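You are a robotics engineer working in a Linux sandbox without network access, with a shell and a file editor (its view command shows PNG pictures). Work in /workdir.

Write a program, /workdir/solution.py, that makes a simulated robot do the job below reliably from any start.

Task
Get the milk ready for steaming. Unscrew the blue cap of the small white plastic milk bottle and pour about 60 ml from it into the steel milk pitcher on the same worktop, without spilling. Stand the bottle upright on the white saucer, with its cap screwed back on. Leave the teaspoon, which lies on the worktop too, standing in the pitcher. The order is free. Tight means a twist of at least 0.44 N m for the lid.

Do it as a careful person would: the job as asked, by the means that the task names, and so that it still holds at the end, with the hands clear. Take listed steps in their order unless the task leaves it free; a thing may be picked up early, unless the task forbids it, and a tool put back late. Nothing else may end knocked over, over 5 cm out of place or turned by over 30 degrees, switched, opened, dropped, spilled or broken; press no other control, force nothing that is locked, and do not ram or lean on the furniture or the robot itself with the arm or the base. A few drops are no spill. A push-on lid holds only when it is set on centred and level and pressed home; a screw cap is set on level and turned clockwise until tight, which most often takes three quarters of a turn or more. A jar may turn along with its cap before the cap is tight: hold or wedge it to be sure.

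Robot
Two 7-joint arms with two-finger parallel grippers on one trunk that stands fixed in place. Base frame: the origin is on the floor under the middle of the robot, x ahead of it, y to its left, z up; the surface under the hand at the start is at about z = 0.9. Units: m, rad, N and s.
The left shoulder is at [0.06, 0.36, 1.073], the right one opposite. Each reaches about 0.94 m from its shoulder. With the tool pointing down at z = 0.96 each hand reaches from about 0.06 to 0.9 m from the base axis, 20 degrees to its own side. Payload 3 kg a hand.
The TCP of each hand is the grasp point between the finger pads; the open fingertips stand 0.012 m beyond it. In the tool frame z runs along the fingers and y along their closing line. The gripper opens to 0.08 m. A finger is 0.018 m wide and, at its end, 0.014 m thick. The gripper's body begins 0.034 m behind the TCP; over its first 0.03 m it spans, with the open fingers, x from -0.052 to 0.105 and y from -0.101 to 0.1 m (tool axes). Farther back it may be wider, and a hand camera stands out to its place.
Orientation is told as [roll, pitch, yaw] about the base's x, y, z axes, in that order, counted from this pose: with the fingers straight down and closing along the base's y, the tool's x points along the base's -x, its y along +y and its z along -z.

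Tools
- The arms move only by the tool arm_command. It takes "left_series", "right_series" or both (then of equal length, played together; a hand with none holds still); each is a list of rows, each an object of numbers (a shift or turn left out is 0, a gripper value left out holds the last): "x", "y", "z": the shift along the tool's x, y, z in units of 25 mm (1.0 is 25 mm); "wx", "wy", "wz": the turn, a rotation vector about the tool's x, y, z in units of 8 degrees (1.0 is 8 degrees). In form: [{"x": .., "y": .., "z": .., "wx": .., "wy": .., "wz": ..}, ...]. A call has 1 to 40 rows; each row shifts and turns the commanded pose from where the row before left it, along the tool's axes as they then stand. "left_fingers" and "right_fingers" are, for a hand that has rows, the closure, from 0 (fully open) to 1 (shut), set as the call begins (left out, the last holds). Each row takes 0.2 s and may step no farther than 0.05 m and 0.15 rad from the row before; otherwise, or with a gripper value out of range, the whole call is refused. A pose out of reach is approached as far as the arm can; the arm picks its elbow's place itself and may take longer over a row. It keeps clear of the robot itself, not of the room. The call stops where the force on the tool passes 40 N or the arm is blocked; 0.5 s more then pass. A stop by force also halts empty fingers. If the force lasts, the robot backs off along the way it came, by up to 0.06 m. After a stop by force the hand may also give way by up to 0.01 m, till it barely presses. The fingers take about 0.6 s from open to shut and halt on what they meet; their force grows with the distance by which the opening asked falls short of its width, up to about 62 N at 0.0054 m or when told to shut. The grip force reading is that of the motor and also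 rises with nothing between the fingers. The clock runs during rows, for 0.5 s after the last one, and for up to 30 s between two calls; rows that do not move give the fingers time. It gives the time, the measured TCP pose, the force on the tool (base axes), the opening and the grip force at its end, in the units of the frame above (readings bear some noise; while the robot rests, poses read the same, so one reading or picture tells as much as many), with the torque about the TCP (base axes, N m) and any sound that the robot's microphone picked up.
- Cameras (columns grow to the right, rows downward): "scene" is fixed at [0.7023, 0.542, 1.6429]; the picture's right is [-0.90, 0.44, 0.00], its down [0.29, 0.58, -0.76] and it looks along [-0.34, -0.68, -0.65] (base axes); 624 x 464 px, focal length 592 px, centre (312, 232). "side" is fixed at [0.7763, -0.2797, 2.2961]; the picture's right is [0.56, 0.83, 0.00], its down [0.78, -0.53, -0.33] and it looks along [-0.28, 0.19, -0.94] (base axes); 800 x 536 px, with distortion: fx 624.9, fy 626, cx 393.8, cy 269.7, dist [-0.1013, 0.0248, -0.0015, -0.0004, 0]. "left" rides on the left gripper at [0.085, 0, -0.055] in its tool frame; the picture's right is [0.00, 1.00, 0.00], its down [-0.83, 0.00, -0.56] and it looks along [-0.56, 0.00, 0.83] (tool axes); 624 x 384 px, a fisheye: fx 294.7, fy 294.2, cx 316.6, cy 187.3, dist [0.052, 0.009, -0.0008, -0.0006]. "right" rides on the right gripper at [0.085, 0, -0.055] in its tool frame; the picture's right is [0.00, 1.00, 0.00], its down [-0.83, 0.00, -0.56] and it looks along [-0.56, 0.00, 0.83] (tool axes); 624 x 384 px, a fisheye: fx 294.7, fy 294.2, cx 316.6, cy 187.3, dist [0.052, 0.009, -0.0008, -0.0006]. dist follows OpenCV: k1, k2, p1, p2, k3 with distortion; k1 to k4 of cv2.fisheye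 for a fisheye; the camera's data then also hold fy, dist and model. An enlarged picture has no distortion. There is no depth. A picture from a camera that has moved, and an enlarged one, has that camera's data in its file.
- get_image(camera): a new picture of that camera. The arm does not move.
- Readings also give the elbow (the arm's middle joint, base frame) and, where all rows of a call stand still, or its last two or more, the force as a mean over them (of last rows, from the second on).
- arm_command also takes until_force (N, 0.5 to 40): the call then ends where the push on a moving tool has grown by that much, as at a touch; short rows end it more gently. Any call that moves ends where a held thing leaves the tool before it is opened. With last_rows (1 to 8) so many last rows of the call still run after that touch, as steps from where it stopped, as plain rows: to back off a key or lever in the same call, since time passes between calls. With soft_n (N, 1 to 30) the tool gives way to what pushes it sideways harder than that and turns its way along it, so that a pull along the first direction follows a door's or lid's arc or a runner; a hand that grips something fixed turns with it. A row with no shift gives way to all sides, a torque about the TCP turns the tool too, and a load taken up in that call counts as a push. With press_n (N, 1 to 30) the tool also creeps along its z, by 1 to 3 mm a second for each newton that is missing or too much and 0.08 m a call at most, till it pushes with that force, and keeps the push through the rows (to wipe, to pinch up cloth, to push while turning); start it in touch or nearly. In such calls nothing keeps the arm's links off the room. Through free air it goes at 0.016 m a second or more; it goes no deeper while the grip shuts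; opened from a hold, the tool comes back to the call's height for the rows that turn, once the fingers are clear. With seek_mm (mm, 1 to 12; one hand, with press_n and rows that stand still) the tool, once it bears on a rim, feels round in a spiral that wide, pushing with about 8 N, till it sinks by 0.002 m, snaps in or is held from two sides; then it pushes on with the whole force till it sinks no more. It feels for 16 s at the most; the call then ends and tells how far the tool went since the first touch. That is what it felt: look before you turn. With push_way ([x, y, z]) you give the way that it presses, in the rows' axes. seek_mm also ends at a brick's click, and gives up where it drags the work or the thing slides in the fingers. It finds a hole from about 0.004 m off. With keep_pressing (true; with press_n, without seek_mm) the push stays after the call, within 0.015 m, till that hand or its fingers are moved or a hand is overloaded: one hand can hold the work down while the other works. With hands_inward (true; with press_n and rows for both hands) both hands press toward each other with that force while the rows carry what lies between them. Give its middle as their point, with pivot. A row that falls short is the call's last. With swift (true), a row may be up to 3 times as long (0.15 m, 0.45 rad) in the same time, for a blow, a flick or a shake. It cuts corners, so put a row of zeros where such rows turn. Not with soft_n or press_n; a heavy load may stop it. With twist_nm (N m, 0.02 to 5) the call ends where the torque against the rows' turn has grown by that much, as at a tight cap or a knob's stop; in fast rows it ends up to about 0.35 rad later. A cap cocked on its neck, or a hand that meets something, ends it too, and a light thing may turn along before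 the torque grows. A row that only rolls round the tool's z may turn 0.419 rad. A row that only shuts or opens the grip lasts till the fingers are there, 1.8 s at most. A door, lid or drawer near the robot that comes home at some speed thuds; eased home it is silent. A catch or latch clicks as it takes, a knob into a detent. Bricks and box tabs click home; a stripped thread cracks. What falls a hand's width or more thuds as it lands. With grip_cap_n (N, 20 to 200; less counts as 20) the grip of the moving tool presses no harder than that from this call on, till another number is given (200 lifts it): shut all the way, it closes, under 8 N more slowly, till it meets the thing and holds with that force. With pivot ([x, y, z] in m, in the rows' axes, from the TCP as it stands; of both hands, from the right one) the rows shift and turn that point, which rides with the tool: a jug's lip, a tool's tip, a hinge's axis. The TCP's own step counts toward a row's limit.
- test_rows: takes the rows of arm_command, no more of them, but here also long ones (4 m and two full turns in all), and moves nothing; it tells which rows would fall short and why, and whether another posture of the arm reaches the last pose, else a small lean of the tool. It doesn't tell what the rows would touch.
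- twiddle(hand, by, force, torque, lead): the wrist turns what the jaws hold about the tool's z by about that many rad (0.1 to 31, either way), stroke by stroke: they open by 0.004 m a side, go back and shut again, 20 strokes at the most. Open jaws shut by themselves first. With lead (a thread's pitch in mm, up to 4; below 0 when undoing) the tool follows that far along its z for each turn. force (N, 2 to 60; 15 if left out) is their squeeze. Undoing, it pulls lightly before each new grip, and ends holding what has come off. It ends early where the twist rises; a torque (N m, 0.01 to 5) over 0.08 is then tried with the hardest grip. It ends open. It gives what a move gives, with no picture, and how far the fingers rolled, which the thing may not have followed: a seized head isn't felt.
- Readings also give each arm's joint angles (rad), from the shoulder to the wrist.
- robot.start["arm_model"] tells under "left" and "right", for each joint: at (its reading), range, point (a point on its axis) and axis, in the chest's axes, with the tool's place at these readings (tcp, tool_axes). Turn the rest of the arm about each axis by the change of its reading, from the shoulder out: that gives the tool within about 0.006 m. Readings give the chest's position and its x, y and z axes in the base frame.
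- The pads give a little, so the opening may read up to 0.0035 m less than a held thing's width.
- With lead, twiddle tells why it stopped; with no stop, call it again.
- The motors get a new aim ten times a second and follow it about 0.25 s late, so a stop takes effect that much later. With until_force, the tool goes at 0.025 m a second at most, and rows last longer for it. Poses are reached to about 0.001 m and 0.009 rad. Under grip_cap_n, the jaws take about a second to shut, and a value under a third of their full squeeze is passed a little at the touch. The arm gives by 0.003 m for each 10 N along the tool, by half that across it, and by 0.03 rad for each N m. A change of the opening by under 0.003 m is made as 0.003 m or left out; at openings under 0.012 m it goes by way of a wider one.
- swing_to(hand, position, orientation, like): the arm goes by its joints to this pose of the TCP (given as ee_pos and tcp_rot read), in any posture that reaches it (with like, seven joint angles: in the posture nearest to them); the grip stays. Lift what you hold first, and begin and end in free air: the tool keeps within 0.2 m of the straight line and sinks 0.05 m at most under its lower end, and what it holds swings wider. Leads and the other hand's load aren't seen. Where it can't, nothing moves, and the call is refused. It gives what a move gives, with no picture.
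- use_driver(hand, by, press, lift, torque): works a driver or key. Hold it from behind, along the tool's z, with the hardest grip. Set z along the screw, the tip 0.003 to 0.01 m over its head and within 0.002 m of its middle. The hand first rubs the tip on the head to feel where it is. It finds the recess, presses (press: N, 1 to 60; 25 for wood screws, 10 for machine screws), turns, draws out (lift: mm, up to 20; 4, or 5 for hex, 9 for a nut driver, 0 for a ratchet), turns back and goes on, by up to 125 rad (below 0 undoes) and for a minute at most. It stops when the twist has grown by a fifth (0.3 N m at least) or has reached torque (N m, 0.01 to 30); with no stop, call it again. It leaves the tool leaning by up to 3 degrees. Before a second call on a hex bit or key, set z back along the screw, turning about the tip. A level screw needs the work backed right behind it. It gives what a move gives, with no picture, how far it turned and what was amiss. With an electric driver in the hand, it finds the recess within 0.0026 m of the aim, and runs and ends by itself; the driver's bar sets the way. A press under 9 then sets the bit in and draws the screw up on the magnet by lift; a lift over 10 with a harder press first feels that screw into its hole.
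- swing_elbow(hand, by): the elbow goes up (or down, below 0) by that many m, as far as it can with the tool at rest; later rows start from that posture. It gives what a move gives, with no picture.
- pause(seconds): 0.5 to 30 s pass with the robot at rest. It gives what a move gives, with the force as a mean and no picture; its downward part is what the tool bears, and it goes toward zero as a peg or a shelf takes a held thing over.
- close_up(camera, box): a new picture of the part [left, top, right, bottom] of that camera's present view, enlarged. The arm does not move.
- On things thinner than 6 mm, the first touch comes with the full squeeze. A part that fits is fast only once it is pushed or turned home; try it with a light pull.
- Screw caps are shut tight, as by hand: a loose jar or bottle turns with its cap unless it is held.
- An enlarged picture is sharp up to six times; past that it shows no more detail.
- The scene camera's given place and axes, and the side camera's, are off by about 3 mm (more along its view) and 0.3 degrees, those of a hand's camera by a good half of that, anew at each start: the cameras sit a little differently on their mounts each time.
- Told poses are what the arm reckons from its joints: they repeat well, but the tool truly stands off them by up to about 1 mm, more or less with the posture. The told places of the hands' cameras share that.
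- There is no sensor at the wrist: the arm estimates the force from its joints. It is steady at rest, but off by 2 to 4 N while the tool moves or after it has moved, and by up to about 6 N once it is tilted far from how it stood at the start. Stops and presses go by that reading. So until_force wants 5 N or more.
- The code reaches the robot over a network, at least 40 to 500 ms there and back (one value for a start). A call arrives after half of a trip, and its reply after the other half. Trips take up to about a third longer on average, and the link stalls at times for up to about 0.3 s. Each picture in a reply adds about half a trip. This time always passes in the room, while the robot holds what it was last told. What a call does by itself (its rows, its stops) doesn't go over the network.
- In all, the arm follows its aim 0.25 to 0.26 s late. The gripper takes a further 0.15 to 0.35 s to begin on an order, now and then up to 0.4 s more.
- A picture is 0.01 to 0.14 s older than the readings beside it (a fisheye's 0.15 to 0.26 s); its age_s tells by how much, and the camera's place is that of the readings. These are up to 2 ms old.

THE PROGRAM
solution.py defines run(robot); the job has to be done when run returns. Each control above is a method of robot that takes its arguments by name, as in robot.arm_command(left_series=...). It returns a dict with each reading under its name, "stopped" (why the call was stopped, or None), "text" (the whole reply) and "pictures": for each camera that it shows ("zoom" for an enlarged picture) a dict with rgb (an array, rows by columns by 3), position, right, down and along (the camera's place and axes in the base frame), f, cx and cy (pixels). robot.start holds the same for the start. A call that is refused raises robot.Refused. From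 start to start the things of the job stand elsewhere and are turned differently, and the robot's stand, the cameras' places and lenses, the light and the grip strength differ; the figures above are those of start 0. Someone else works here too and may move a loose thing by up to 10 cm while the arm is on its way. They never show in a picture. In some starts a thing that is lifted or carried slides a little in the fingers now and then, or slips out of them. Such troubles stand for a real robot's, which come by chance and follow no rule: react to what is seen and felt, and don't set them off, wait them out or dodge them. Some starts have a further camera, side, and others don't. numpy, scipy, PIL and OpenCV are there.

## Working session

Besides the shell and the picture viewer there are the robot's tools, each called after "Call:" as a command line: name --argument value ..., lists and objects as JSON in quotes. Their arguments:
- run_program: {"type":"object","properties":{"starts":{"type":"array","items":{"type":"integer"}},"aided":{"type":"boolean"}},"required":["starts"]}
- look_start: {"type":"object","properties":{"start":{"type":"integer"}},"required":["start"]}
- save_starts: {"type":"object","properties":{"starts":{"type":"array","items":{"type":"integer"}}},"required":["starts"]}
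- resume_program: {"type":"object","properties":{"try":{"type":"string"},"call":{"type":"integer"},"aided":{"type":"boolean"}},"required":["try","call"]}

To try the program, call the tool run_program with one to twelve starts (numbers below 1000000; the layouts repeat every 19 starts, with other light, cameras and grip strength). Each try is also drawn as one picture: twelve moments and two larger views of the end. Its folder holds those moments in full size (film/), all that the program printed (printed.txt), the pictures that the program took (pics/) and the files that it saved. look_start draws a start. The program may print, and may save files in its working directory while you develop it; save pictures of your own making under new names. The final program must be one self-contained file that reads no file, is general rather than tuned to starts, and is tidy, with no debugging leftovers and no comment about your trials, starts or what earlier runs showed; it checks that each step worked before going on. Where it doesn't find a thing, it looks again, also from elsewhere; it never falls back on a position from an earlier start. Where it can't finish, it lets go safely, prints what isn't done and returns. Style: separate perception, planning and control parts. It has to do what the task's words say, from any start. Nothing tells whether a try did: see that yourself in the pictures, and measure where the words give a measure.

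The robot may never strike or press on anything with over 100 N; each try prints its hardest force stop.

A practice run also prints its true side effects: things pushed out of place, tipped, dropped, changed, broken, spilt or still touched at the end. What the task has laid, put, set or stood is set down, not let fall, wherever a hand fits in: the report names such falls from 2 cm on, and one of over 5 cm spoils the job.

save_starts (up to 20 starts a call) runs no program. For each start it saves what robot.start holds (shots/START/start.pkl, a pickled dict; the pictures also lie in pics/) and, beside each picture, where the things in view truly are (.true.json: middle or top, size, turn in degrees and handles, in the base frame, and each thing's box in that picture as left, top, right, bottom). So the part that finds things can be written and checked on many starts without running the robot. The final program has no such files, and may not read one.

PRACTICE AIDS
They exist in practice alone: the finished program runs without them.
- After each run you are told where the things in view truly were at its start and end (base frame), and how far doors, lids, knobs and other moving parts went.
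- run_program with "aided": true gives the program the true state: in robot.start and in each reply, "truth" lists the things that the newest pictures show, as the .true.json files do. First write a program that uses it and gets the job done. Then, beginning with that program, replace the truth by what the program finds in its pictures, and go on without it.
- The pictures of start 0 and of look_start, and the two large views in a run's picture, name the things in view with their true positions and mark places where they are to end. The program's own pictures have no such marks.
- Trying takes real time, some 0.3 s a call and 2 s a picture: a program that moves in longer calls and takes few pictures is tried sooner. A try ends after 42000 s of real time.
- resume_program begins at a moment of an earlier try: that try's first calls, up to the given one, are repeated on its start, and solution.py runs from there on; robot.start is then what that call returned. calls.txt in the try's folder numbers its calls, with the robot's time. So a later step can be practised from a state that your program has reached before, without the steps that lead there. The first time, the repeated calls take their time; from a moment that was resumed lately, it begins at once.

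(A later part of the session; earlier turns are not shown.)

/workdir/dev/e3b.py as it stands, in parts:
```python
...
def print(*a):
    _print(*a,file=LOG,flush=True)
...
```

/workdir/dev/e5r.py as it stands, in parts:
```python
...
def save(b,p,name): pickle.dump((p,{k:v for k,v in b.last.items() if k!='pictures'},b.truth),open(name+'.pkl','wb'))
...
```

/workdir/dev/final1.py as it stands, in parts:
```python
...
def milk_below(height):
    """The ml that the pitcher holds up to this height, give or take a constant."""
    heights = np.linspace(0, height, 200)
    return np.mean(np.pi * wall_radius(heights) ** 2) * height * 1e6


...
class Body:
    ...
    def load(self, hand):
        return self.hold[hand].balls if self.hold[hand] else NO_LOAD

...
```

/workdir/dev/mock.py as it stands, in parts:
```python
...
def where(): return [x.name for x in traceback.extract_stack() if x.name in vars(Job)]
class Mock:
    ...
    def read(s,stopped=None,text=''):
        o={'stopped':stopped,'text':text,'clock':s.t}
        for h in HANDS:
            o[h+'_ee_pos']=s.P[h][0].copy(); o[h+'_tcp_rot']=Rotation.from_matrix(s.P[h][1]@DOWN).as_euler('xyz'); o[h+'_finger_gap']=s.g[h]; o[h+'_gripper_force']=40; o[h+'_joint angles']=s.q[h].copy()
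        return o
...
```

View /workdir/dev/out/g0.png

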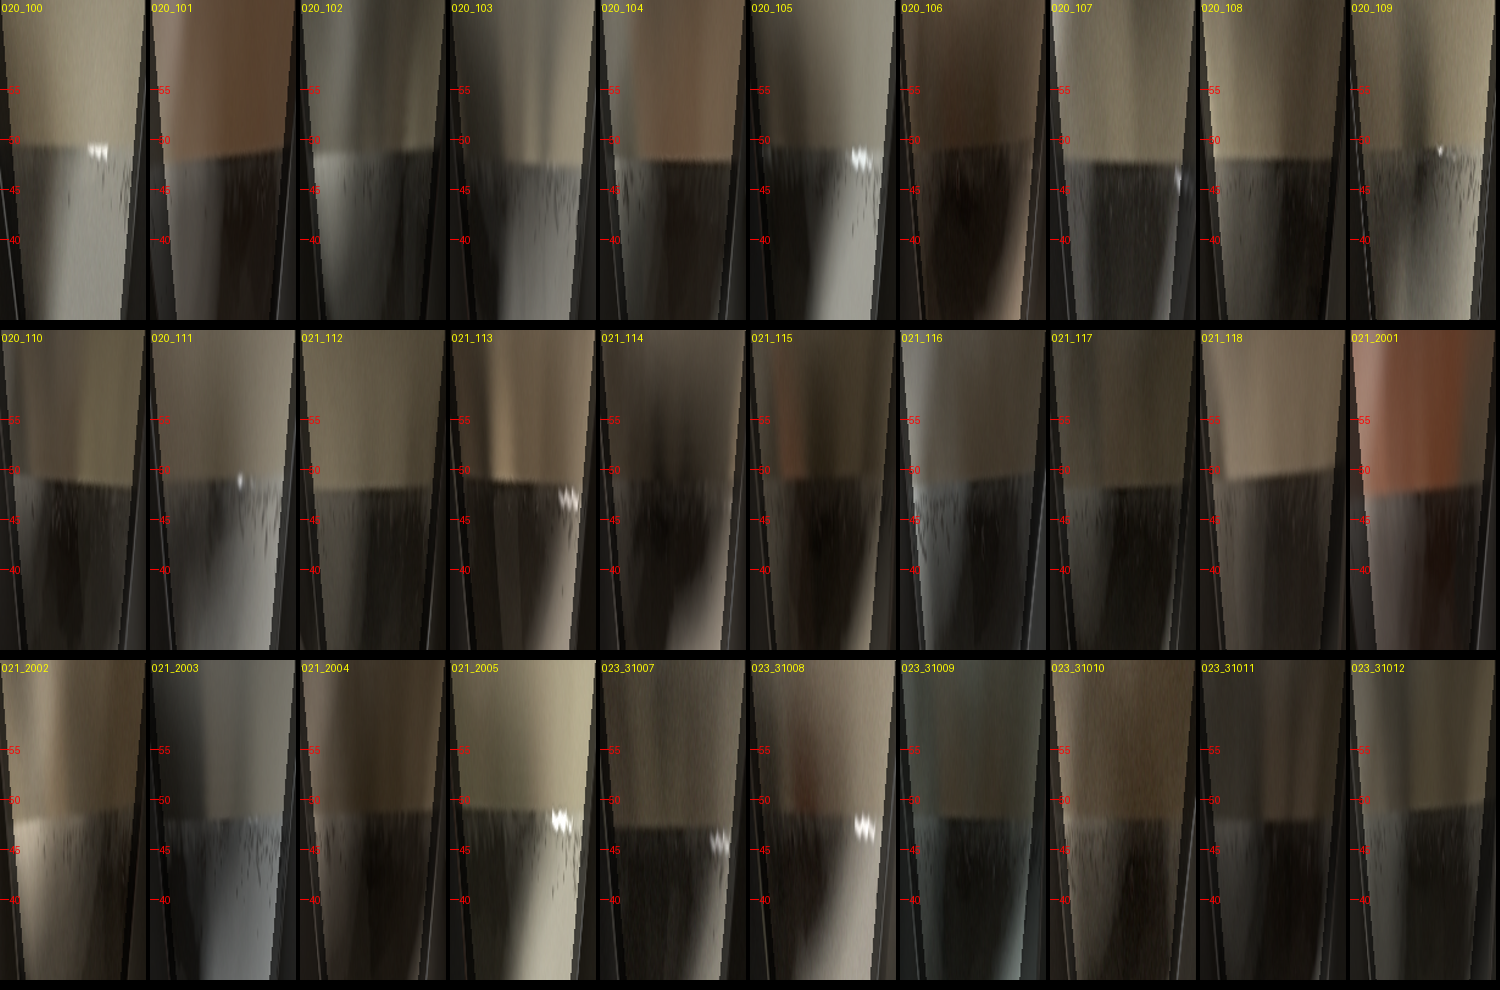

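View /workdir/dev/out/g1.png

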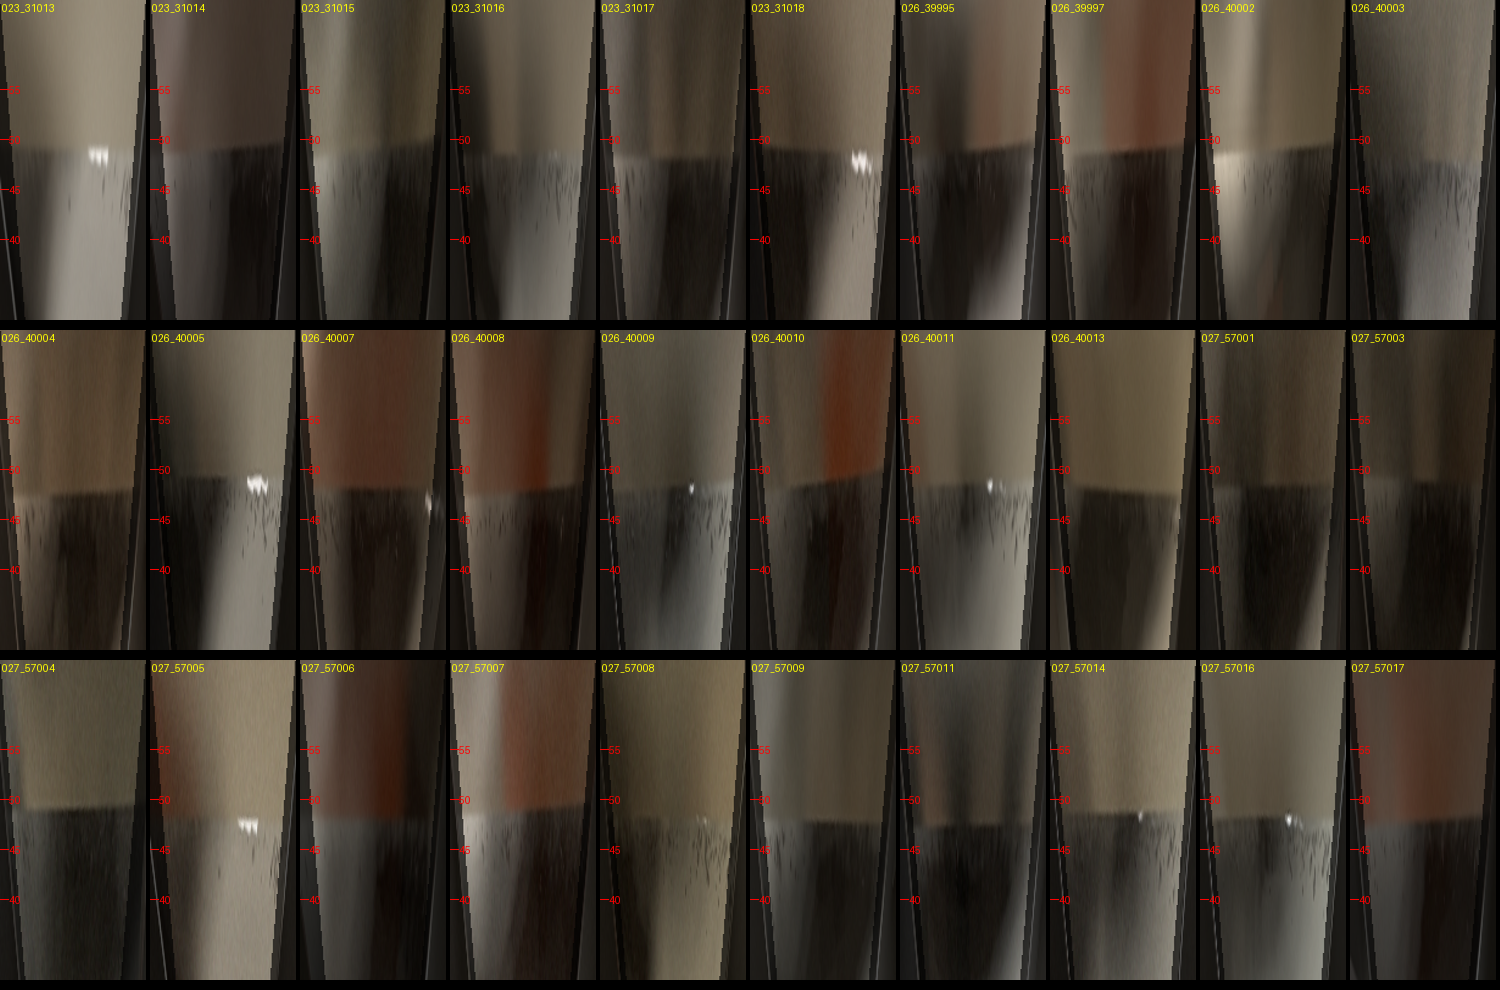

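```bash
cd /workdir/dev; cat > g2.py <<'EOF'
import pickle,sys,glob,numpy as np
from PIL import Image, ImageDraw
S=pickle.load(open('out/strips.pkl','rb'))
keys=['021_start114','027_start57006','020_start100']
sheet=Image.new('RGB',(15*100,3*330))
for r,k in enumerate(keys):
    for n,s in enumerate(S[k][:15]):
        a=(s['rgb'].astype(np.float32)*(0.35+0.65*s['seen'][...,None])).clip(0,255).astype(np.uint8)[::-1][80:400]
        im=Image.fromarray(a).resize((97,320)); dr=ImageDraw.Draw(im); dr.text((2,2),k[9:]+f' {n}',fill='yellow')
        for h in (45,50,55,60,65): y=(77.9-h)*10-80; dr.line([(0,y),(6,y)],fill='red'); dr.text((7,y-5),str(h),fill='red')
        sheet.paste(im,(n*100,r*330))
sheet.save('out/g2.png')
fs=sorted(glob.glob('/workdir/runs/021_start114/pics/*.png')); runs=[[]]
for f in fs:
    if f.endswith('zoom.png'): runs[-1].append(f)
    else: runs.append([])
seq=max(runs,key=len); sheet=Image.new('RGB',(4*380,2*380))
for n,i in enumerate([0,3,4,5,6,7,9,len(seq)-1]):
    im=Image.open(seq[i]).convert('RGB').resize((380,380)); ImageDraw.Draw(im).text((2,2),str(i),fill='yellow'); sheet.paste(im,(n%4*380,n//4*380))
sheet.save('out/g3.png')
EOF
python3 g2.py; grep level ../runs/021_start114/log.txt
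```

```text
   level 45.6 ml 231.0 score 0.51 tilt 19.9 t 143.3
   level 45.7 ml 231.4 score 0.5 tilt 38.2 t 145.8
   level 47.2 ml 238.1 score 0.51 tilt 45.8 t 147.0
   level 47.6 ml 239.9 score 0.52 tilt 51.6 t 148.3
   level 47.5 ml 239.4 score 0.55 tilt 57.6 t 149.4
   level 47.4 ml 239.0 score 0.57 tilt 61.9 t 150.5
   level 49.0 ml 246.0 score 0.85 tilt 65.3 t 151.6
   level 49.1 ml 246.5 score 0.85 tilt 66.6 t 152.8
   level 51.0 ml 254.7 score 0.84 tilt 69.4 t 153.9
   level 53.0 ml 263.2 score 0.74 tilt 70.1 t 155.0
   level 54.6 ml 269.9 score 0.91 tilt 70.8 t 156.1
   level 56.3 ml 276.8 score 0.84 tilt 72.0 t 157.2
   level 58.2 ml 284.5 score 0.84 tilt 72.0 t 158.3
   level 60.1 ml 292.0 score 0.98 tilt 56.3 t 161.2
```

View /workdir/dev/out/g2.png

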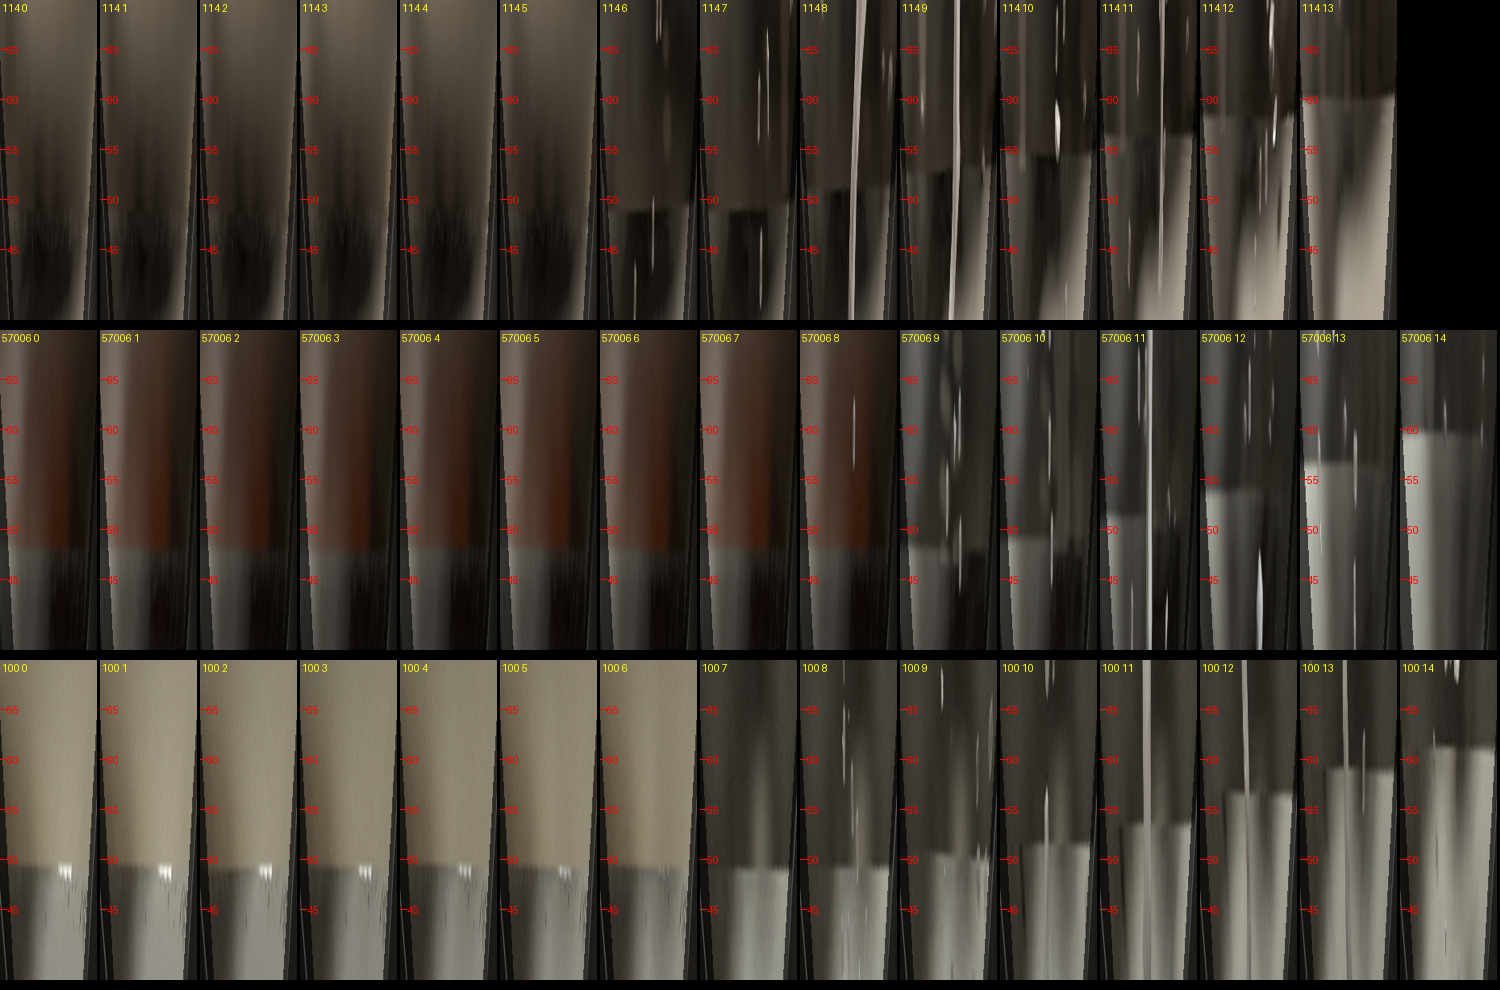

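View /workdir/dev/out/g3.png

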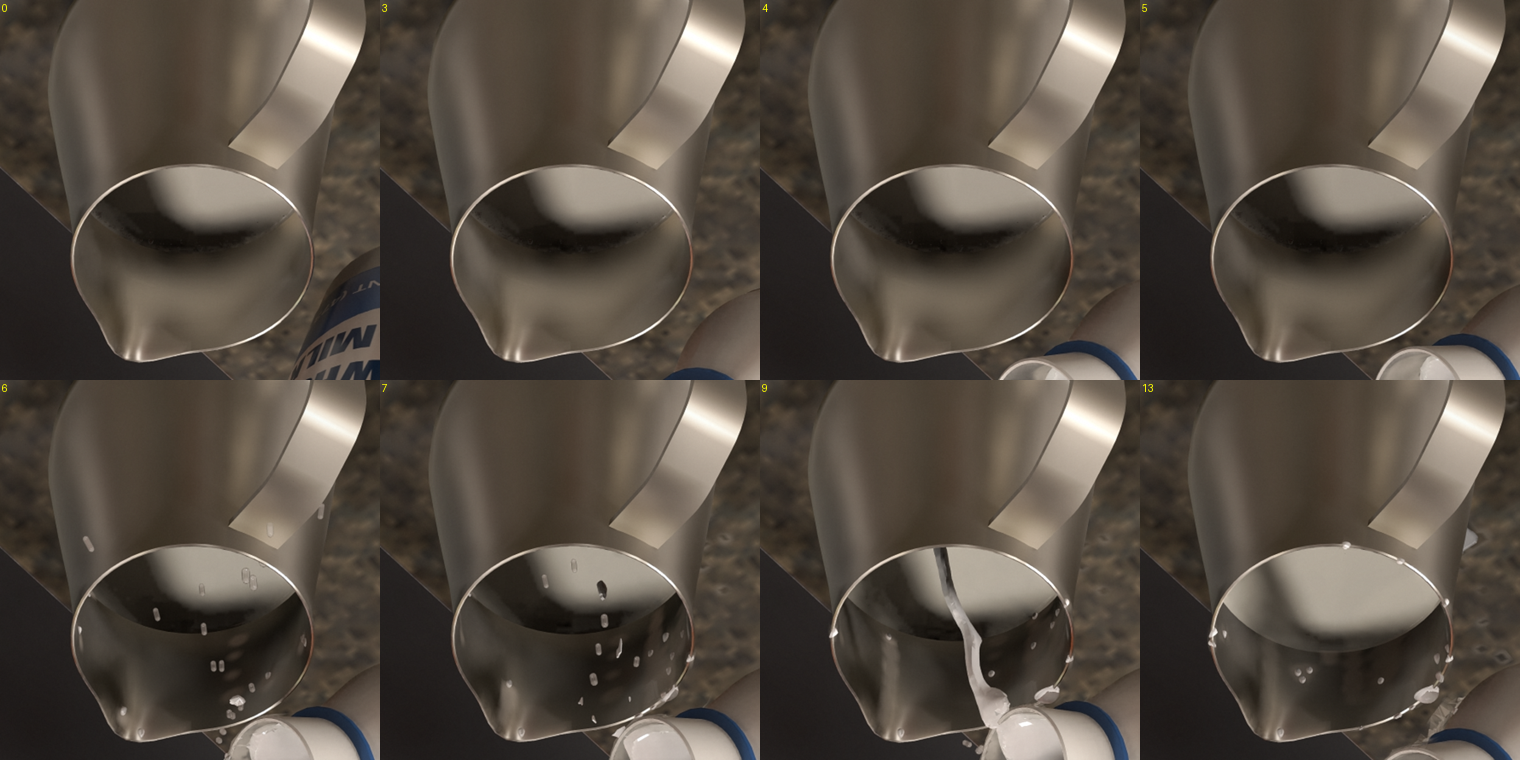

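```bash
cd /workdir/dev && rm -f out/gauge.pkl && cat > g4.py <<'EOF'
import pickle,sys,numpy as np,cv2
for f in 'abc': exec(open(f'/workdir/dev/s_{f}.py').read())
S=pickle.load(open('out/strips.pkl','rb')); H=np.arange(0.02,0.078,0.0001)
def gb(a,sx,sy): return cv2.GaussianBlur(a,(0,0),sigmaX=sx,sigmaY=sy)
def chans(s):
    rgb=s['rgb'].astype(np.float32); return np.log(rgb.mean(2)+10),(rgb[...,2]-rgb[...,0])/(rgb[...,2]+rgb[...,0]+20)
def old(s):
    g,b=chans(s); return np.tanh(np.abs(np.gradient(gb(g,3,3),axis=0))/0.015)
def mk(fine,broad,wb,sc,sx=3):
    def f(s):
        g,b=chans(s)
        sl=[np.gradient(gb(c,sx,fine)-gb(c,sx,broad),axis=0) for c in (g,wb*b)]
        return np.tanh(np.hypot(*sl)/sc)
    return f
def mk2(fine,off,wb,sc,sx=3):
    def f(s):
        g,b=chans(s)
        e=np.hypot(*[np.gradient(gb(c,sx,fine),axis=0) for c in (g,wb*b)])
        side=0.5*(np.roll(e,off,0)+np.roll(e,-off,0))
        return np.tanh((e-side)/sc)
    return f
def profile(e,seen,slants):
    out=[]
    for t in slants:
        M=np.float32([[1,0,0],[t/60,1,-t]]); w=lambda a:cv2.warpAffine(a.astype(np.float32),M,(120,len(H)),flags=cv2.INTER_LINEAR)
        out.append(w(e*seen).sum(1)/np.maximum(w(seen).sum(1),30))
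    return np.max(out,0)
def track(seq,fn,slants):
    hs=[];sc=[];mg=[]
    for s in seq:
        lo,hi=(hs[-1]-.002,hs[-1]+.008) if hs else (.025,.072)
        p=profile(fn(s),s['seen'],slants); p=np.where((H>=lo)&(H<=hi),p,-1); i=p.argmax()
        hs.append(H[i]); sc.append(p[i]); mg.append(p[np.abs(H-H[i])>0.0012].max()/p[i])
    return np.array(hs),np.array(sc),np.array(mg)
if __name__=='__main__':
  for name,fn,sl in [('old',old,[0]),('old slant',old,range(-15,16,3)),('dog',mk(3,10,2,.015),range(-15,16,3)),('ridge',mk2(2.5,10,2,.015),range(-15,16,3)),('ridge0',mk2(2.5,10,2,.015),[0]),('ridge w3',mk2(2.5,10,3,.01),range(-15,16,3)),('ridge w3 5',mk2(2,8,3,.006),range(-15,16,3))]:
    R={k:track(seq,fn,sl) for k,seq in S.items()}
    h0=np.array([r[0][0] for r in R.values()])*1e3; pre=np.array([np.ptp(r[0][:4]) for r in R.values()])*1e3
    back=np.array([-np.diff(r[0]).min() for r in R.values()])*1e3
    print(f"{name:12s} h0 {h0.min():.1f}..{h0.max():.1f} preflow ptp max {pre.max():.1f} back max {back.max():.1f} | min score first {min(r[1][0] for r in R.values()):.2f} all {min(r[1].min() for r in R.values()):.2f} | rival first {np.sort([r[2][0] for r in R.values()])[-4:].round(2)} all {np.sort(np.concatenate([r[2] for r in R.values()]))[-6:].round(2)} last {np.sort([r[2][-1] for r in R.values()])[-2:].round(2)}",flush=True)
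EOF
time python3 g4.py
```

```text
old          h0 45.7..49.4 preflow ptp max 1.9 back max 1.8 | min score first 0.44 all 0.40 | rival first [0.91 0.92 0.93 0.98] all [0.97 0.97 0.97 0.98 0.98 0.99] last [0.66 0.76]
old slant    h0 45.3..49.5 preflow ptp max 2.6 back max 1.4 | min score first 0.46 all 0.41 | rival first [0.86 0.9  0.94 0.94] all [0.95 0.96 0.96 0.97 0.99 0.99] last [0.69 0.79]
dog          h0 47.0..49.4 preflow ptp max 1.9 back max 1.9 | min score first 0.32 all 0.29 | rival first [0.75 0.79 0.8  0.81] all [0.9  0.91 0.91 0.92 0.96 0.96] last [0.75 0.8 ]
ridge        h0 47.0..49.4 preflow ptp max 0.9 back max 0.8 | min score first 0.28 all 0.21 | rival first [0.41 0.64 0.64 0.88] all [0.88 0.88 0.88 0.9  0.91 0.91] last [0.35 0.7 ]
ridge0       h0 46.9..49.4 preflow ptp max 1.4 back max 1.2 | min score first 0.24 all 0.09 | rival first [0.44 0.47 0.54 0.95] all [0.89 0.9  0.9  0.9  0.95 0.98] last [0.34 0.42]
ridge w3     h0 47.0..49.4 preflow ptp max 1.4 back max 1.8 | min score first 0.41 all 0.34 | rival first [0.43 0.45 0.49 0.84] all [0.84 0.84 0.85 0.9  0.92 0.93] last [0.32 0.49]
ridge w3 5   h0 47.1..49.5 preflow ptp max 1.0 back max 1.7 | min score first 0.57 all 0.50 | rival first [0.52 0.54 0.63 0.86] all [0.86 0.87 0.88 0.93 0.94 0.95] last [0.44 0.55]
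real	1m0.986s
user	0m56.543s
sys	0m0.363s
```

```bash
cd /workdir/dev && cat > g5.py <<'EOF'
from g4 import *
from PIL import Image, ImageDraw
np.set_printoptions(precision=1,suppress=True,linewidth=250)
fn=mk2(2.5,10,3,.01); sl=range(-15,16,3); bad=[]
for k,seq in S.items():
    h,sc,mg=track(seq,fn,sl); ho,_,_=track(seq,old,[0])
    print(k[9:],f'old {milk_below(ho[-1])-milk_below(ho[0]):.1f} new {milk_below(h[-1])-milk_below(h[0]):.1f} min {sc.min():.2f}',' '.join(f'{a*1e3:.1f}'+'?'*int(m>0.7) for a,m in zip(h,mg)))
    bad+=[(m,k,i,h[i]) for i,m in enumerate(mg)]
bad.sort(reverse=True); sheet=Image.new('RGB',(10*150,2*330))
for n,(m,k,i,hh) in enumerate(bad[:20]):
    s=S[k][i]; a=((s['rgb'].astype(np.float32)/255)**0.7*255*(0.35+0.65*s['seen'][...,None])).clip(0,255).astype(np.uint8)[::-1][100:420]
    im=Image.fromarray(a).resize((146,320)); dr=ImageDraw.Draw(im); dr.text((2,2),f'{k[9:]} {i} {m:.2f}',fill='yellow'); y=(77.9-hh*1e3)*10-100; dr.line([(0,y),(25,y)],fill='lime')
    for h in (45,50,55,60): y=(77.9-h)*10-100; dr.text((7,y-5),str(h),fill='red')
    sheet.paste(im,(n%10*150,n//10*330))
sheet.save('out/g2.png')
EOF
python3 g5.py
```

```text
100 old 61.0 new 61.0 min 0.74 49.4 49.4 49.2 49.3 49.5 49.3 49.2 49.0 49.2 50.4 51.5 53.5 56.7 59.0 61.2 63.0 64.5
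101 old 58.6 new 59.4 min 0.59 48.3 47.8 48.2 48.3 48.0 49.1 52.4 53.6 54.9 57.5 59.7 61.5 62.2 62.8
102 old 59.5 new 59.1 min 0.74 48.8 48.6 49.0 48.7 49.3 49.0 48.8 49.0 48.1 49.1 49.6 51.6 53.4 55.6 57.3 59.6 61.7 63.3
103 old 58.1 new 56.7 min 0.69 47.6 47.5 47.6 47.4 48.2 50.1 53.9 57.0 58.6 60.5 61.3
104 old 59.9 new 60.4 min 0.61 47.9 47.7 47.9 47.7 47.9 47.6 47.7 47.7 48.4 50.9 54.2 57.6 60.7 62.6
105 old 57.1 new 56.2 min 0.71 49.2 48.9 49.0 49.1 49.3 51.4 54.3 56.6 57.8 60.2 62.3 63.0
106 old 55.4 new 55.4 min 0.51 49.3 49.4 49.5 49.3 49.2 49.3 49.0 49.9 51.5 53.9 57.0 59.9 62.9
107 old 57.0 new 58.3 min 0.56 47.6 47.4 47.6 47.8 47.5 47.5 47.9 50.2 52.7 54.8 57.9 60.9 61.7
108 old 59.9 new 60.3 min 0.85 48.0 47.7 47.5 48.3 48.1 49.9 52.2 55.7 57.1 59.3 61.3 62.7
109 old 57.9 new 58.5 min 0.62 49.2 49.2 49.3 49.2 49.4 51.2 53.9 56.7 59.9 62.3 62.3 63.6 63.6
110 old 57.8 new 56.8 min 0.63 48.8 48.8 48.3 48.6 48.8 48.8 48.4 48.6 48.6 48.6 48.9 50.5 53.3 54.5 56.7 58.5 60.5 62.7
111 old 57.0 new 54.3 min 0.62 49.2 49.1 49.0 49.1 50.5 53.5 55.5 57.1 59.1 61.5 62.5
112 old 61.8 new 62.2 min 0.67 48.1 48.3 48.1 48.1 48.2 48.3 48.2 48.5 49.7 52.5 55.6 58.7 60.6 63.3
113 old 57.6 new 60.3 min 0.75 48.6 48.7 48.4 49.0 48.7 49.6 52.0 55.6 58.1 60.4 62.4 63.4
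114 old 60.5 new 50.3 min 0.34 48.1? 49.0 47.8 49.2? 49.2? 47.4? 49.0 49.1 51.0 53.1 54.5 56.4 58.3 60.2
115 old 60.0 new 59.9 min 0.75 49.3 49.3 48.9 49.5 49.3 49.3 48.8 51.2 53.1 55.0 57.0 59.0 61.3 63.1 64.1
116 old 56.6 new 49.4 min 0.75 49.0 49.0 48.9 48.8 48.8 49.0 49.1 49.0 49.2 48.9 49.5 50.7 53.0 55.3 58.5 61.0
117 old 64.0 new 63.6 min 0.67 48.2 48.4 48.4 48.3 48.1 48.3 47.9 48.1 48.5 48.3 49.3 49.6? 52.7 57.7 61.2 61.6 63.3 63.8
118 old 59.5 new 59.8 min 0.72 49.4 49.5 49.6 49.4 51.1 53.7 56.6 58.9 60.3 61.6 63.6 64.2
2001 old 61.2 new 60.8 min 0.68 47.9 47.9 47.7 47.6 48.0 47.9 47.9 47.9 48.0 47.9 48.9 50.9 53.3 56.9 60.1 62.7
2002 old 59.3 new 58.5 min 0.70 48.5 48.3 48.6 48.9 48.3 50.6 52.2 54.1 55.8 58.1 59.7 61.1 62.8
2003 old 58.5 new 58.0 min 0.73 48.1 48.2 48.1 47.9 47.9 48.4 48.4 49.6 51.7 53.6 55.9 56.9 59.6 62.2
2004 old 59.1 new 59.5 min 0.78 48.7 48.7 48.6 48.8 48.6 49.0 50.8 53.2 56.2 58.4 60.4 62.6 63.3
2005 old 61.8 new 60.2 min 0.72 48.9 48.9 48.7 48.7 49.0 49.0 48.8 48.9 48.9 49.1 50.0 52.2 55.2 57.3 59.4 61.4 63.7
31007 old 57.9 new 57.5 min 0.53 47.0 47.4 47.1 47.2 47.2 47.0 47.2 47.2 47.3 47.8 49.1 51.5 53.3? 57.2? 59.5 60.8
31008 old 60.4 new 60.1 min 0.71 48.4 48.2 48.4 48.0 48.2 48.3 48.1 48.4 49.4 50.5 53.3 55.2 57.8 59.6 62.1 63.1
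31009 old 58.7 new 58.7 min 0.64 48.2 48.2 48.2 48.3 48.3 47.9 48.3 48.1 47.6 48.3 48.7 50.7 52.7 55.0 56.4 58.6 60.8 62.5
31010 old 59.4 new 59.8 min 0.73 48.2 48.1 48.0 48.1 48.1 48.2 47.8 48.1 49.1 51.2 53.7 57.5 61.2 62.8
31011 old 60.4 new 59.6 min 0.59 48.0 47.9 48.0 48.0 48.1 48.0 48.0 47.7 48.4 50.8 53.4 56.3 58.1 60.7 62.5
31012 old 59.6 new 60.5 min 0.55 49.0 48.8 49.0 48.7 48.9 48.8 48.9 49.1 49.6 51.9 53.7 54.1 55.6 58.9 61.7 63.9
31013 old 59.7 new 59.7 min 0.69 49.0 49.0 49.0 49.0 48.9 49.1 49.1 49.0 48.8 49.4 50.1 52.2 54.2 56.3 58.8 60.4 62.1 63.7
31014 old 62.7 new 62.0 min 0.78 49.0 48.8 49.3 49.0 48.9 49.0 48.9 49.5 51.0 54.0 57.0 58.8 61.0 63.3 64.3
31015 old 60.5 new 60.5 min 0.68 49.0 49.2 48.7 48.9 49.1 49.0 48.8 49.6 49.8 53.2 56.0 57.6 59.6 61.9 63.9
31016 old 61.1 new 61.1 min 0.72 48.6 48.5 48.6 48.5 48.8 48.7 50.4 52.8 54.4 56.2 58.1 60.1 61.8 63.6
31017 old 61.0 new 61.3 min 0.53 48.2 48.0 48.1 48.1 48.0 48.1 49.0 51.2 53.5 55.4 57.0 58.7 60.9 63.2
31018 old 57.3 new 56.9 min 0.86 48.7 48.7 48.7 48.8 50.8 54.3 56.8 59.3 61.8 62.6
39995 old 58.2 new 59.7 min 0.73 49.0 49.2 49.1 48.9 48.9 49.1 48.7 49.4 51.4 53.3 56.5 59.7 63.7
39997 old 56.8 new 56.8 min 0.74 48.8 48.8 48.6 48.7 48.9 48.9 49.1 49.8 51.6 54.3 56.9 60.1 62.7
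40002 old 60.2 new 59.0 min 0.68 49.0 48.9 48.6 48.9 49.0 48.7 49.2 50.6 52.8 55.4 57.1 58.5 60.5 62.8 63.5
40003 old 60.7 new 55.4 min 0.46 47.9 47.9 48.0 47.9 48.0 47.7 48.3 50.0 52.0 54.5 56.6 58.6 60.1 61.3
40004 old 61.0 new 60.6 min 0.78 47.6 47.7 47.6 47.4 47.4 47.9 47.7 47.5 47.6 47.4 47.6 48.2 49.9 51.9 54.3 56.7 58.3 60.6 62.3
40005 old 60.3 new 59.9 min 0.78 49.3 49.0 49.4 48.8 50.5 53.8 55.1 56.9 58.9 61.1 62.3 63.1 64.1
40007 old 59.5 new 59.9 min 0.64 48.0 48.2 48.0 48.3 48.3 48.1 48.2 47.9 48.2 48.2 49.3 52.3 55.0 58.4 60.4 62.6
40008 old 57.5 new 57.3 min 0.70 47.9 48.0 47.9 48.1 47.7 49.7 52.4 54.2 56.8 58.2 60.0 61.8
40009 old 60.1 new 58.2 min 0.69 48.3 48.3 48.4 48.2 48.2 48.3 48.2 48.2 48.3 49.0 50.4 52.8 55.9 58.5 60.9 62.5
40010 old 55.5 new 57.6 min 0.48 48.8 48.6 48.7 48.8 50.2? 51.8 56.0 58.8 61.0 62.0 62.5 62.9
40011 old 60.3 new 61.4 min 0.68 48.7 48.7 48.7 48.8 48.8 48.8 48.7 48.7 48.7 48.5 49.2 50.5 52.6 55.7 58.8 62.0 63.8
40013 old 60.6 new 58.8 min 0.67 48.0 48.3 48.0 47.8 47.8 47.6 48.1 49.8 51.9 54.1 56.3 58.4 60.4 62.3
57001 old 59.3 new 59.7 min 0.68 48.4 48.5 48.3 48.7 48.4 48.2 48.5 48.3 48.4 49.1 51.1 53.5 56.3 58.6 61.5 63.0
57003 old 56.3 new 57.1 min 0.72 48.9 48.7 49.1 48.9 49.0 48.6 49.0 50.9 53.9 56.7 59.2 61.6 62.9
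57004 old 59.3 new 58.5 min 0.70 49.2 49.1 49.1 48.9 49.1 49.2 50.1 51.7 54.2 55.2 57.6 59.6 61.8 62.5 62.7 63.6 63.6
57005 old 60.3 new 59.9 min 0.74 48.0 48.0 48.1 47.9 48.4 49.3 52.8 55.1 58.3 59.9 60.8 62.0 62.6
57006 old 47.5 new 48.3 min 0.58 48.2 48.1 48.1 47.9 48.2 48.2 47.9 48.2 48.2 48.2 49.3 51.4 54.0 56.5 59.8
57007 old 58.0 new 57.1 min 0.86 48.9 49.1 49.1 49.0 49.6 51.6 55.6 57.6 58.8 61.1 62.9
57008 old 63.2 new 58.0 min 0.69 48.1 48.2 48.2 48.1 47.9 47.7 47.9 48.8 50.5 51.9 54.3 57.0 58.5 60.1 62.2
57009 old 55.4 new 55.4 min 0.69 47.9 48.0 47.9 48.1 50.9 54.0 57.1 60.5 61.3
57011 old 60.7 new 60.7 min 0.80 47.4 47.4 47.7 47.3 47.5 47.0 47.6 47.4 47.7 48.0 49.1 50.9 53.8 56.1 58.1 60.4 62.1
57014 old 58.1 new 58.5 min 0.75 48.5 48.7 48.6 48.8 48.4 48.8 49.5 51.8 54.1 56.9 59.3 61.7 62.8
57016 old 58.3 new 58.6 min 0.65 48.3 48.3 48.3 48.4 48.2 47.8 49.2 51.7 54.5 57.7 60.6 62.6
57017 old 55.5 new 55.5 min 0.67 47.8 47.5 47.9 47.6 47.4 47.7 47.8 49.4 51.1 52.8 55.1 57.0 60.2 61.2
```

```bash
cd /workdir/dev && cat > g6.py <<'EOF'
from g4 import *
np.set_printoptions(precision=2,suppress=True,linewidth=250)
ref=mk2(2.5,10,3,.01); sl=range(-12,13,3); T={}
for k,seq in S.items():
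    h=track(seq,ref,sl)[0]; T[k]=np.median(h[:4]) if k!='021_start114' else 0.049
def mk3(fine,off,wb,sc,sx=3,up=1.,dn=1.):
    def f(s):
        g,b=chans(s)
        e=np.hypot(*[np.gradient(gb(c,sx,fine),axis=0) for c in (g,wb*b)])
        side=(dn*np.roll(e,off,0)+up*np.roll(e,-off,0))/(up+dn)
        return np.tanh((e-side)/sc)
    return f
for args in [(2.5,10,3,.01),(2.5,10,3,.005),(2.5,10,3,.003),(2.5,10,2,.005),(2.5,8,3,.005),(2.5,14,3,.005),(2.5,10,3,.005,1.5),(2.5,10,3,.005,6),(2.5,10,3,.005,3,1,0),(2.5,10,3,.005,3,2,1),(2.5,10,3,.005,1.5,2,1),(1.8,8,3,.005,3,2,1),(3.5,12,3,.005,3,2,1),(2.5,10,3,.01,3,1,0)]:
    fn=mk3(*args); err=[];riv=[];sc=[]
    for k,seq in S.items():
        e=[];r=[]
        for s in seq[:4]:
            p=profile(fn(s),s['seen'],sl); p=np.where((H>=.025)&(H<=.072),p,-1); near=np.abs(H-T[k])<0.0008
            e.append(abs(H[p.argmax()]-T[k])*1e3); r.append(p[np.abs(H-T[k])>0.0012].max()/p[near].max()); sc.append(p.max())
        err.append(max(e)); riv.append(max(r))
    print(args,'err',np.sort(err)[-3:],'rival',np.sort(riv)[-5:],'min score',round(min(sc),2),flush=True)
EOF
python3 g6.py
```

```text
(2.5, 10, 3, 0.01) err [0.4  0.45 0.45] rival [0.48 0.48 0.49 0.6  0.9 ] min score 0.34
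(2.5, 10, 3, 0.005) err [0.4  0.45 0.55] rival [0.61 0.62 0.63 0.64 0.99] min score 0.46
(2.5, 10, 3, 0.003) err [0.5  0.55 4.  ] rival [0.7  0.7  0.75 0.75 1.06] min score 0.52
(2.5, 10, 2, 0.005) err [0.6 0.6 1.9] rival [0.65 0.65 0.74 0.86 1.24] min score 0.44
(2.5, 8, 3, 0.005) err [0.4  0.45 0.55] rival [0.6  0.6  0.6  0.7  0.92] min score 0.51
(2.5, 14, 3, 0.005) err [0.55 0.7  1.3 ] rival [0.62 0.63 0.63 0.67 1.38] min score 0.38
(2.5, 10, 3, 0.005, 1.5) err [0.4  0.45 0.55] rival [0.48 0.49 0.5  0.63 0.69] min score 0.53
(2.5, 10, 3, 0.005, 6) err [0.45 0.55 4.  ] rival [0.7  0.74 0.79 0.83 1.41] min score 0.46
(2.5, 10, 3, 0.005, 3, 1, 0) err [0.45 0.45 0.5 ] rival [0.79 0.82 0.84 0.85 0.87] min score 0.59
(2.5, 10, 3, 0.005, 3, 2, 1) err [0.4  0.4  0.55] rival [0.6  0.61 0.61 0.62 0.92] min score 0.51
(2.5, 10, 3, 0.005, 1.5, 2, 1) err [0.4  0.4  0.55] rival [0.48 0.49 0.54 0.55 0.66] min score 0.57
(1.8, 8, 3, 0.005, 3, 2, 1) err [0.45 0.5  0.55] rival [0.61 0.61 0.63 0.66 0.9 ] min score 0.59
(3.5, 12, 3, 0.005, 3, 2, 1) err [0.45 0.5  1.2 ] rival [0.57 0.6  0.6  0.62 1.18] min score 0.41
(2.5, 10, 3, 0.01, 3, 1, 0) err [0.4  0.4  0.55] rival [0.54 0.54 0.59 0.61 0.8 ] min score 0.45
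```

```bash
cd /workdir/dev && python3 - <<'EOF'
import re
s=open('g6.py').read()
s=re.sub(r"for args in \[.*\]:","for args in [(2.5,10,3,.005,.3),(2.5,10,3,.005,.8),(2.5,10,3,.01,.8),(2.5,10,3,.01,.3),(2.5,10,3,.01,1.5),(2,8,3,.01,.8),(2,8,3,.01,.3),(2,8,2,.01,.8),(2,8,4,.01,.8),(1.5,6,3,.01,.8),(2,8,3,.02,.8),(2,8,3,.01,.8,2,1),(2,8,3,.01,.8,1,0),(1.5,8,3,.01,1.5)]:",s)
open('g6.py','w').write(s)
EOF
python3 g6.py
```

```text
(2.5, 10, 3, 0.005, 0.3) err [0.4  0.45 0.45] rival [0.35 0.39 0.49 0.56 0.59] min score 0.4
(2.5, 10, 3, 0.005, 0.8) err [0.4  0.45 0.55] rival [0.4  0.41 0.49 0.54 0.64] min score 0.53
(2.5, 10, 3, 0.01, 0.8) err [0.4  0.45 0.45] rival [0.36 0.37 0.5  0.52 0.61] min score 0.4
(2.5, 10, 3, 0.01, 0.3) err [0.45 0.45 0.5 ] rival [0.3  0.35 0.52 0.55 0.57] min score 0.31
(2.5, 10, 3, 0.01, 1.5) err [0.4  0.45 0.55] rival [0.43 0.44 0.48 0.59 0.66] min score 0.39
(2, 8, 3, 0.01, 0.8) err [0.45 0.45 0.5 ] rival [0.37 0.37 0.4  0.45 0.69] min score 0.35
(2, 8, 3, 0.01, 0.3) err [0.45 0.45 0.5 ] rival [0.31 0.33 0.4  0.45 0.72] min score 0.27
(2, 8, 2, 0.01, 0.8) err [0.45 0.45 0.5 ] rival [0.39 0.41 0.41 0.57 0.93] min score 0.26
(2, 8, 4, 0.01, 0.8) err [0.45 0.45 0.5 ] rival [0.34 0.35 0.43 0.44 0.55] min score 0.45
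(1.5, 6, 3, 0.01, 0.8) err [0.45 0.45 0.5 ] rival [0.39 0.39 0.41 0.55 0.94] min score 0.31
(2, 8, 3, 0.02, 0.8) err [0.45 0.45 0.5 ] rival [0.31 0.39 0.43 0.43 0.75] min score 0.21
(2, 8, 3, 0.01, 0.8, 2, 1) err [0.4  0.45 0.55] rival [0.34 0.38 0.4  0.5  0.59] min score 0.41
(2, 8, 3, 0.01, 0.8, 1, 0) err [0.45 0.55 0.55] rival [0.48 0.5  0.52 0.57 0.57] min score 0.52
(1.5, 8, 3, 0.01, 1.5) err [0.4  0.45 0.45] rival [0.43 0.43 0.44 0.6  0.68] min score 0.39
```

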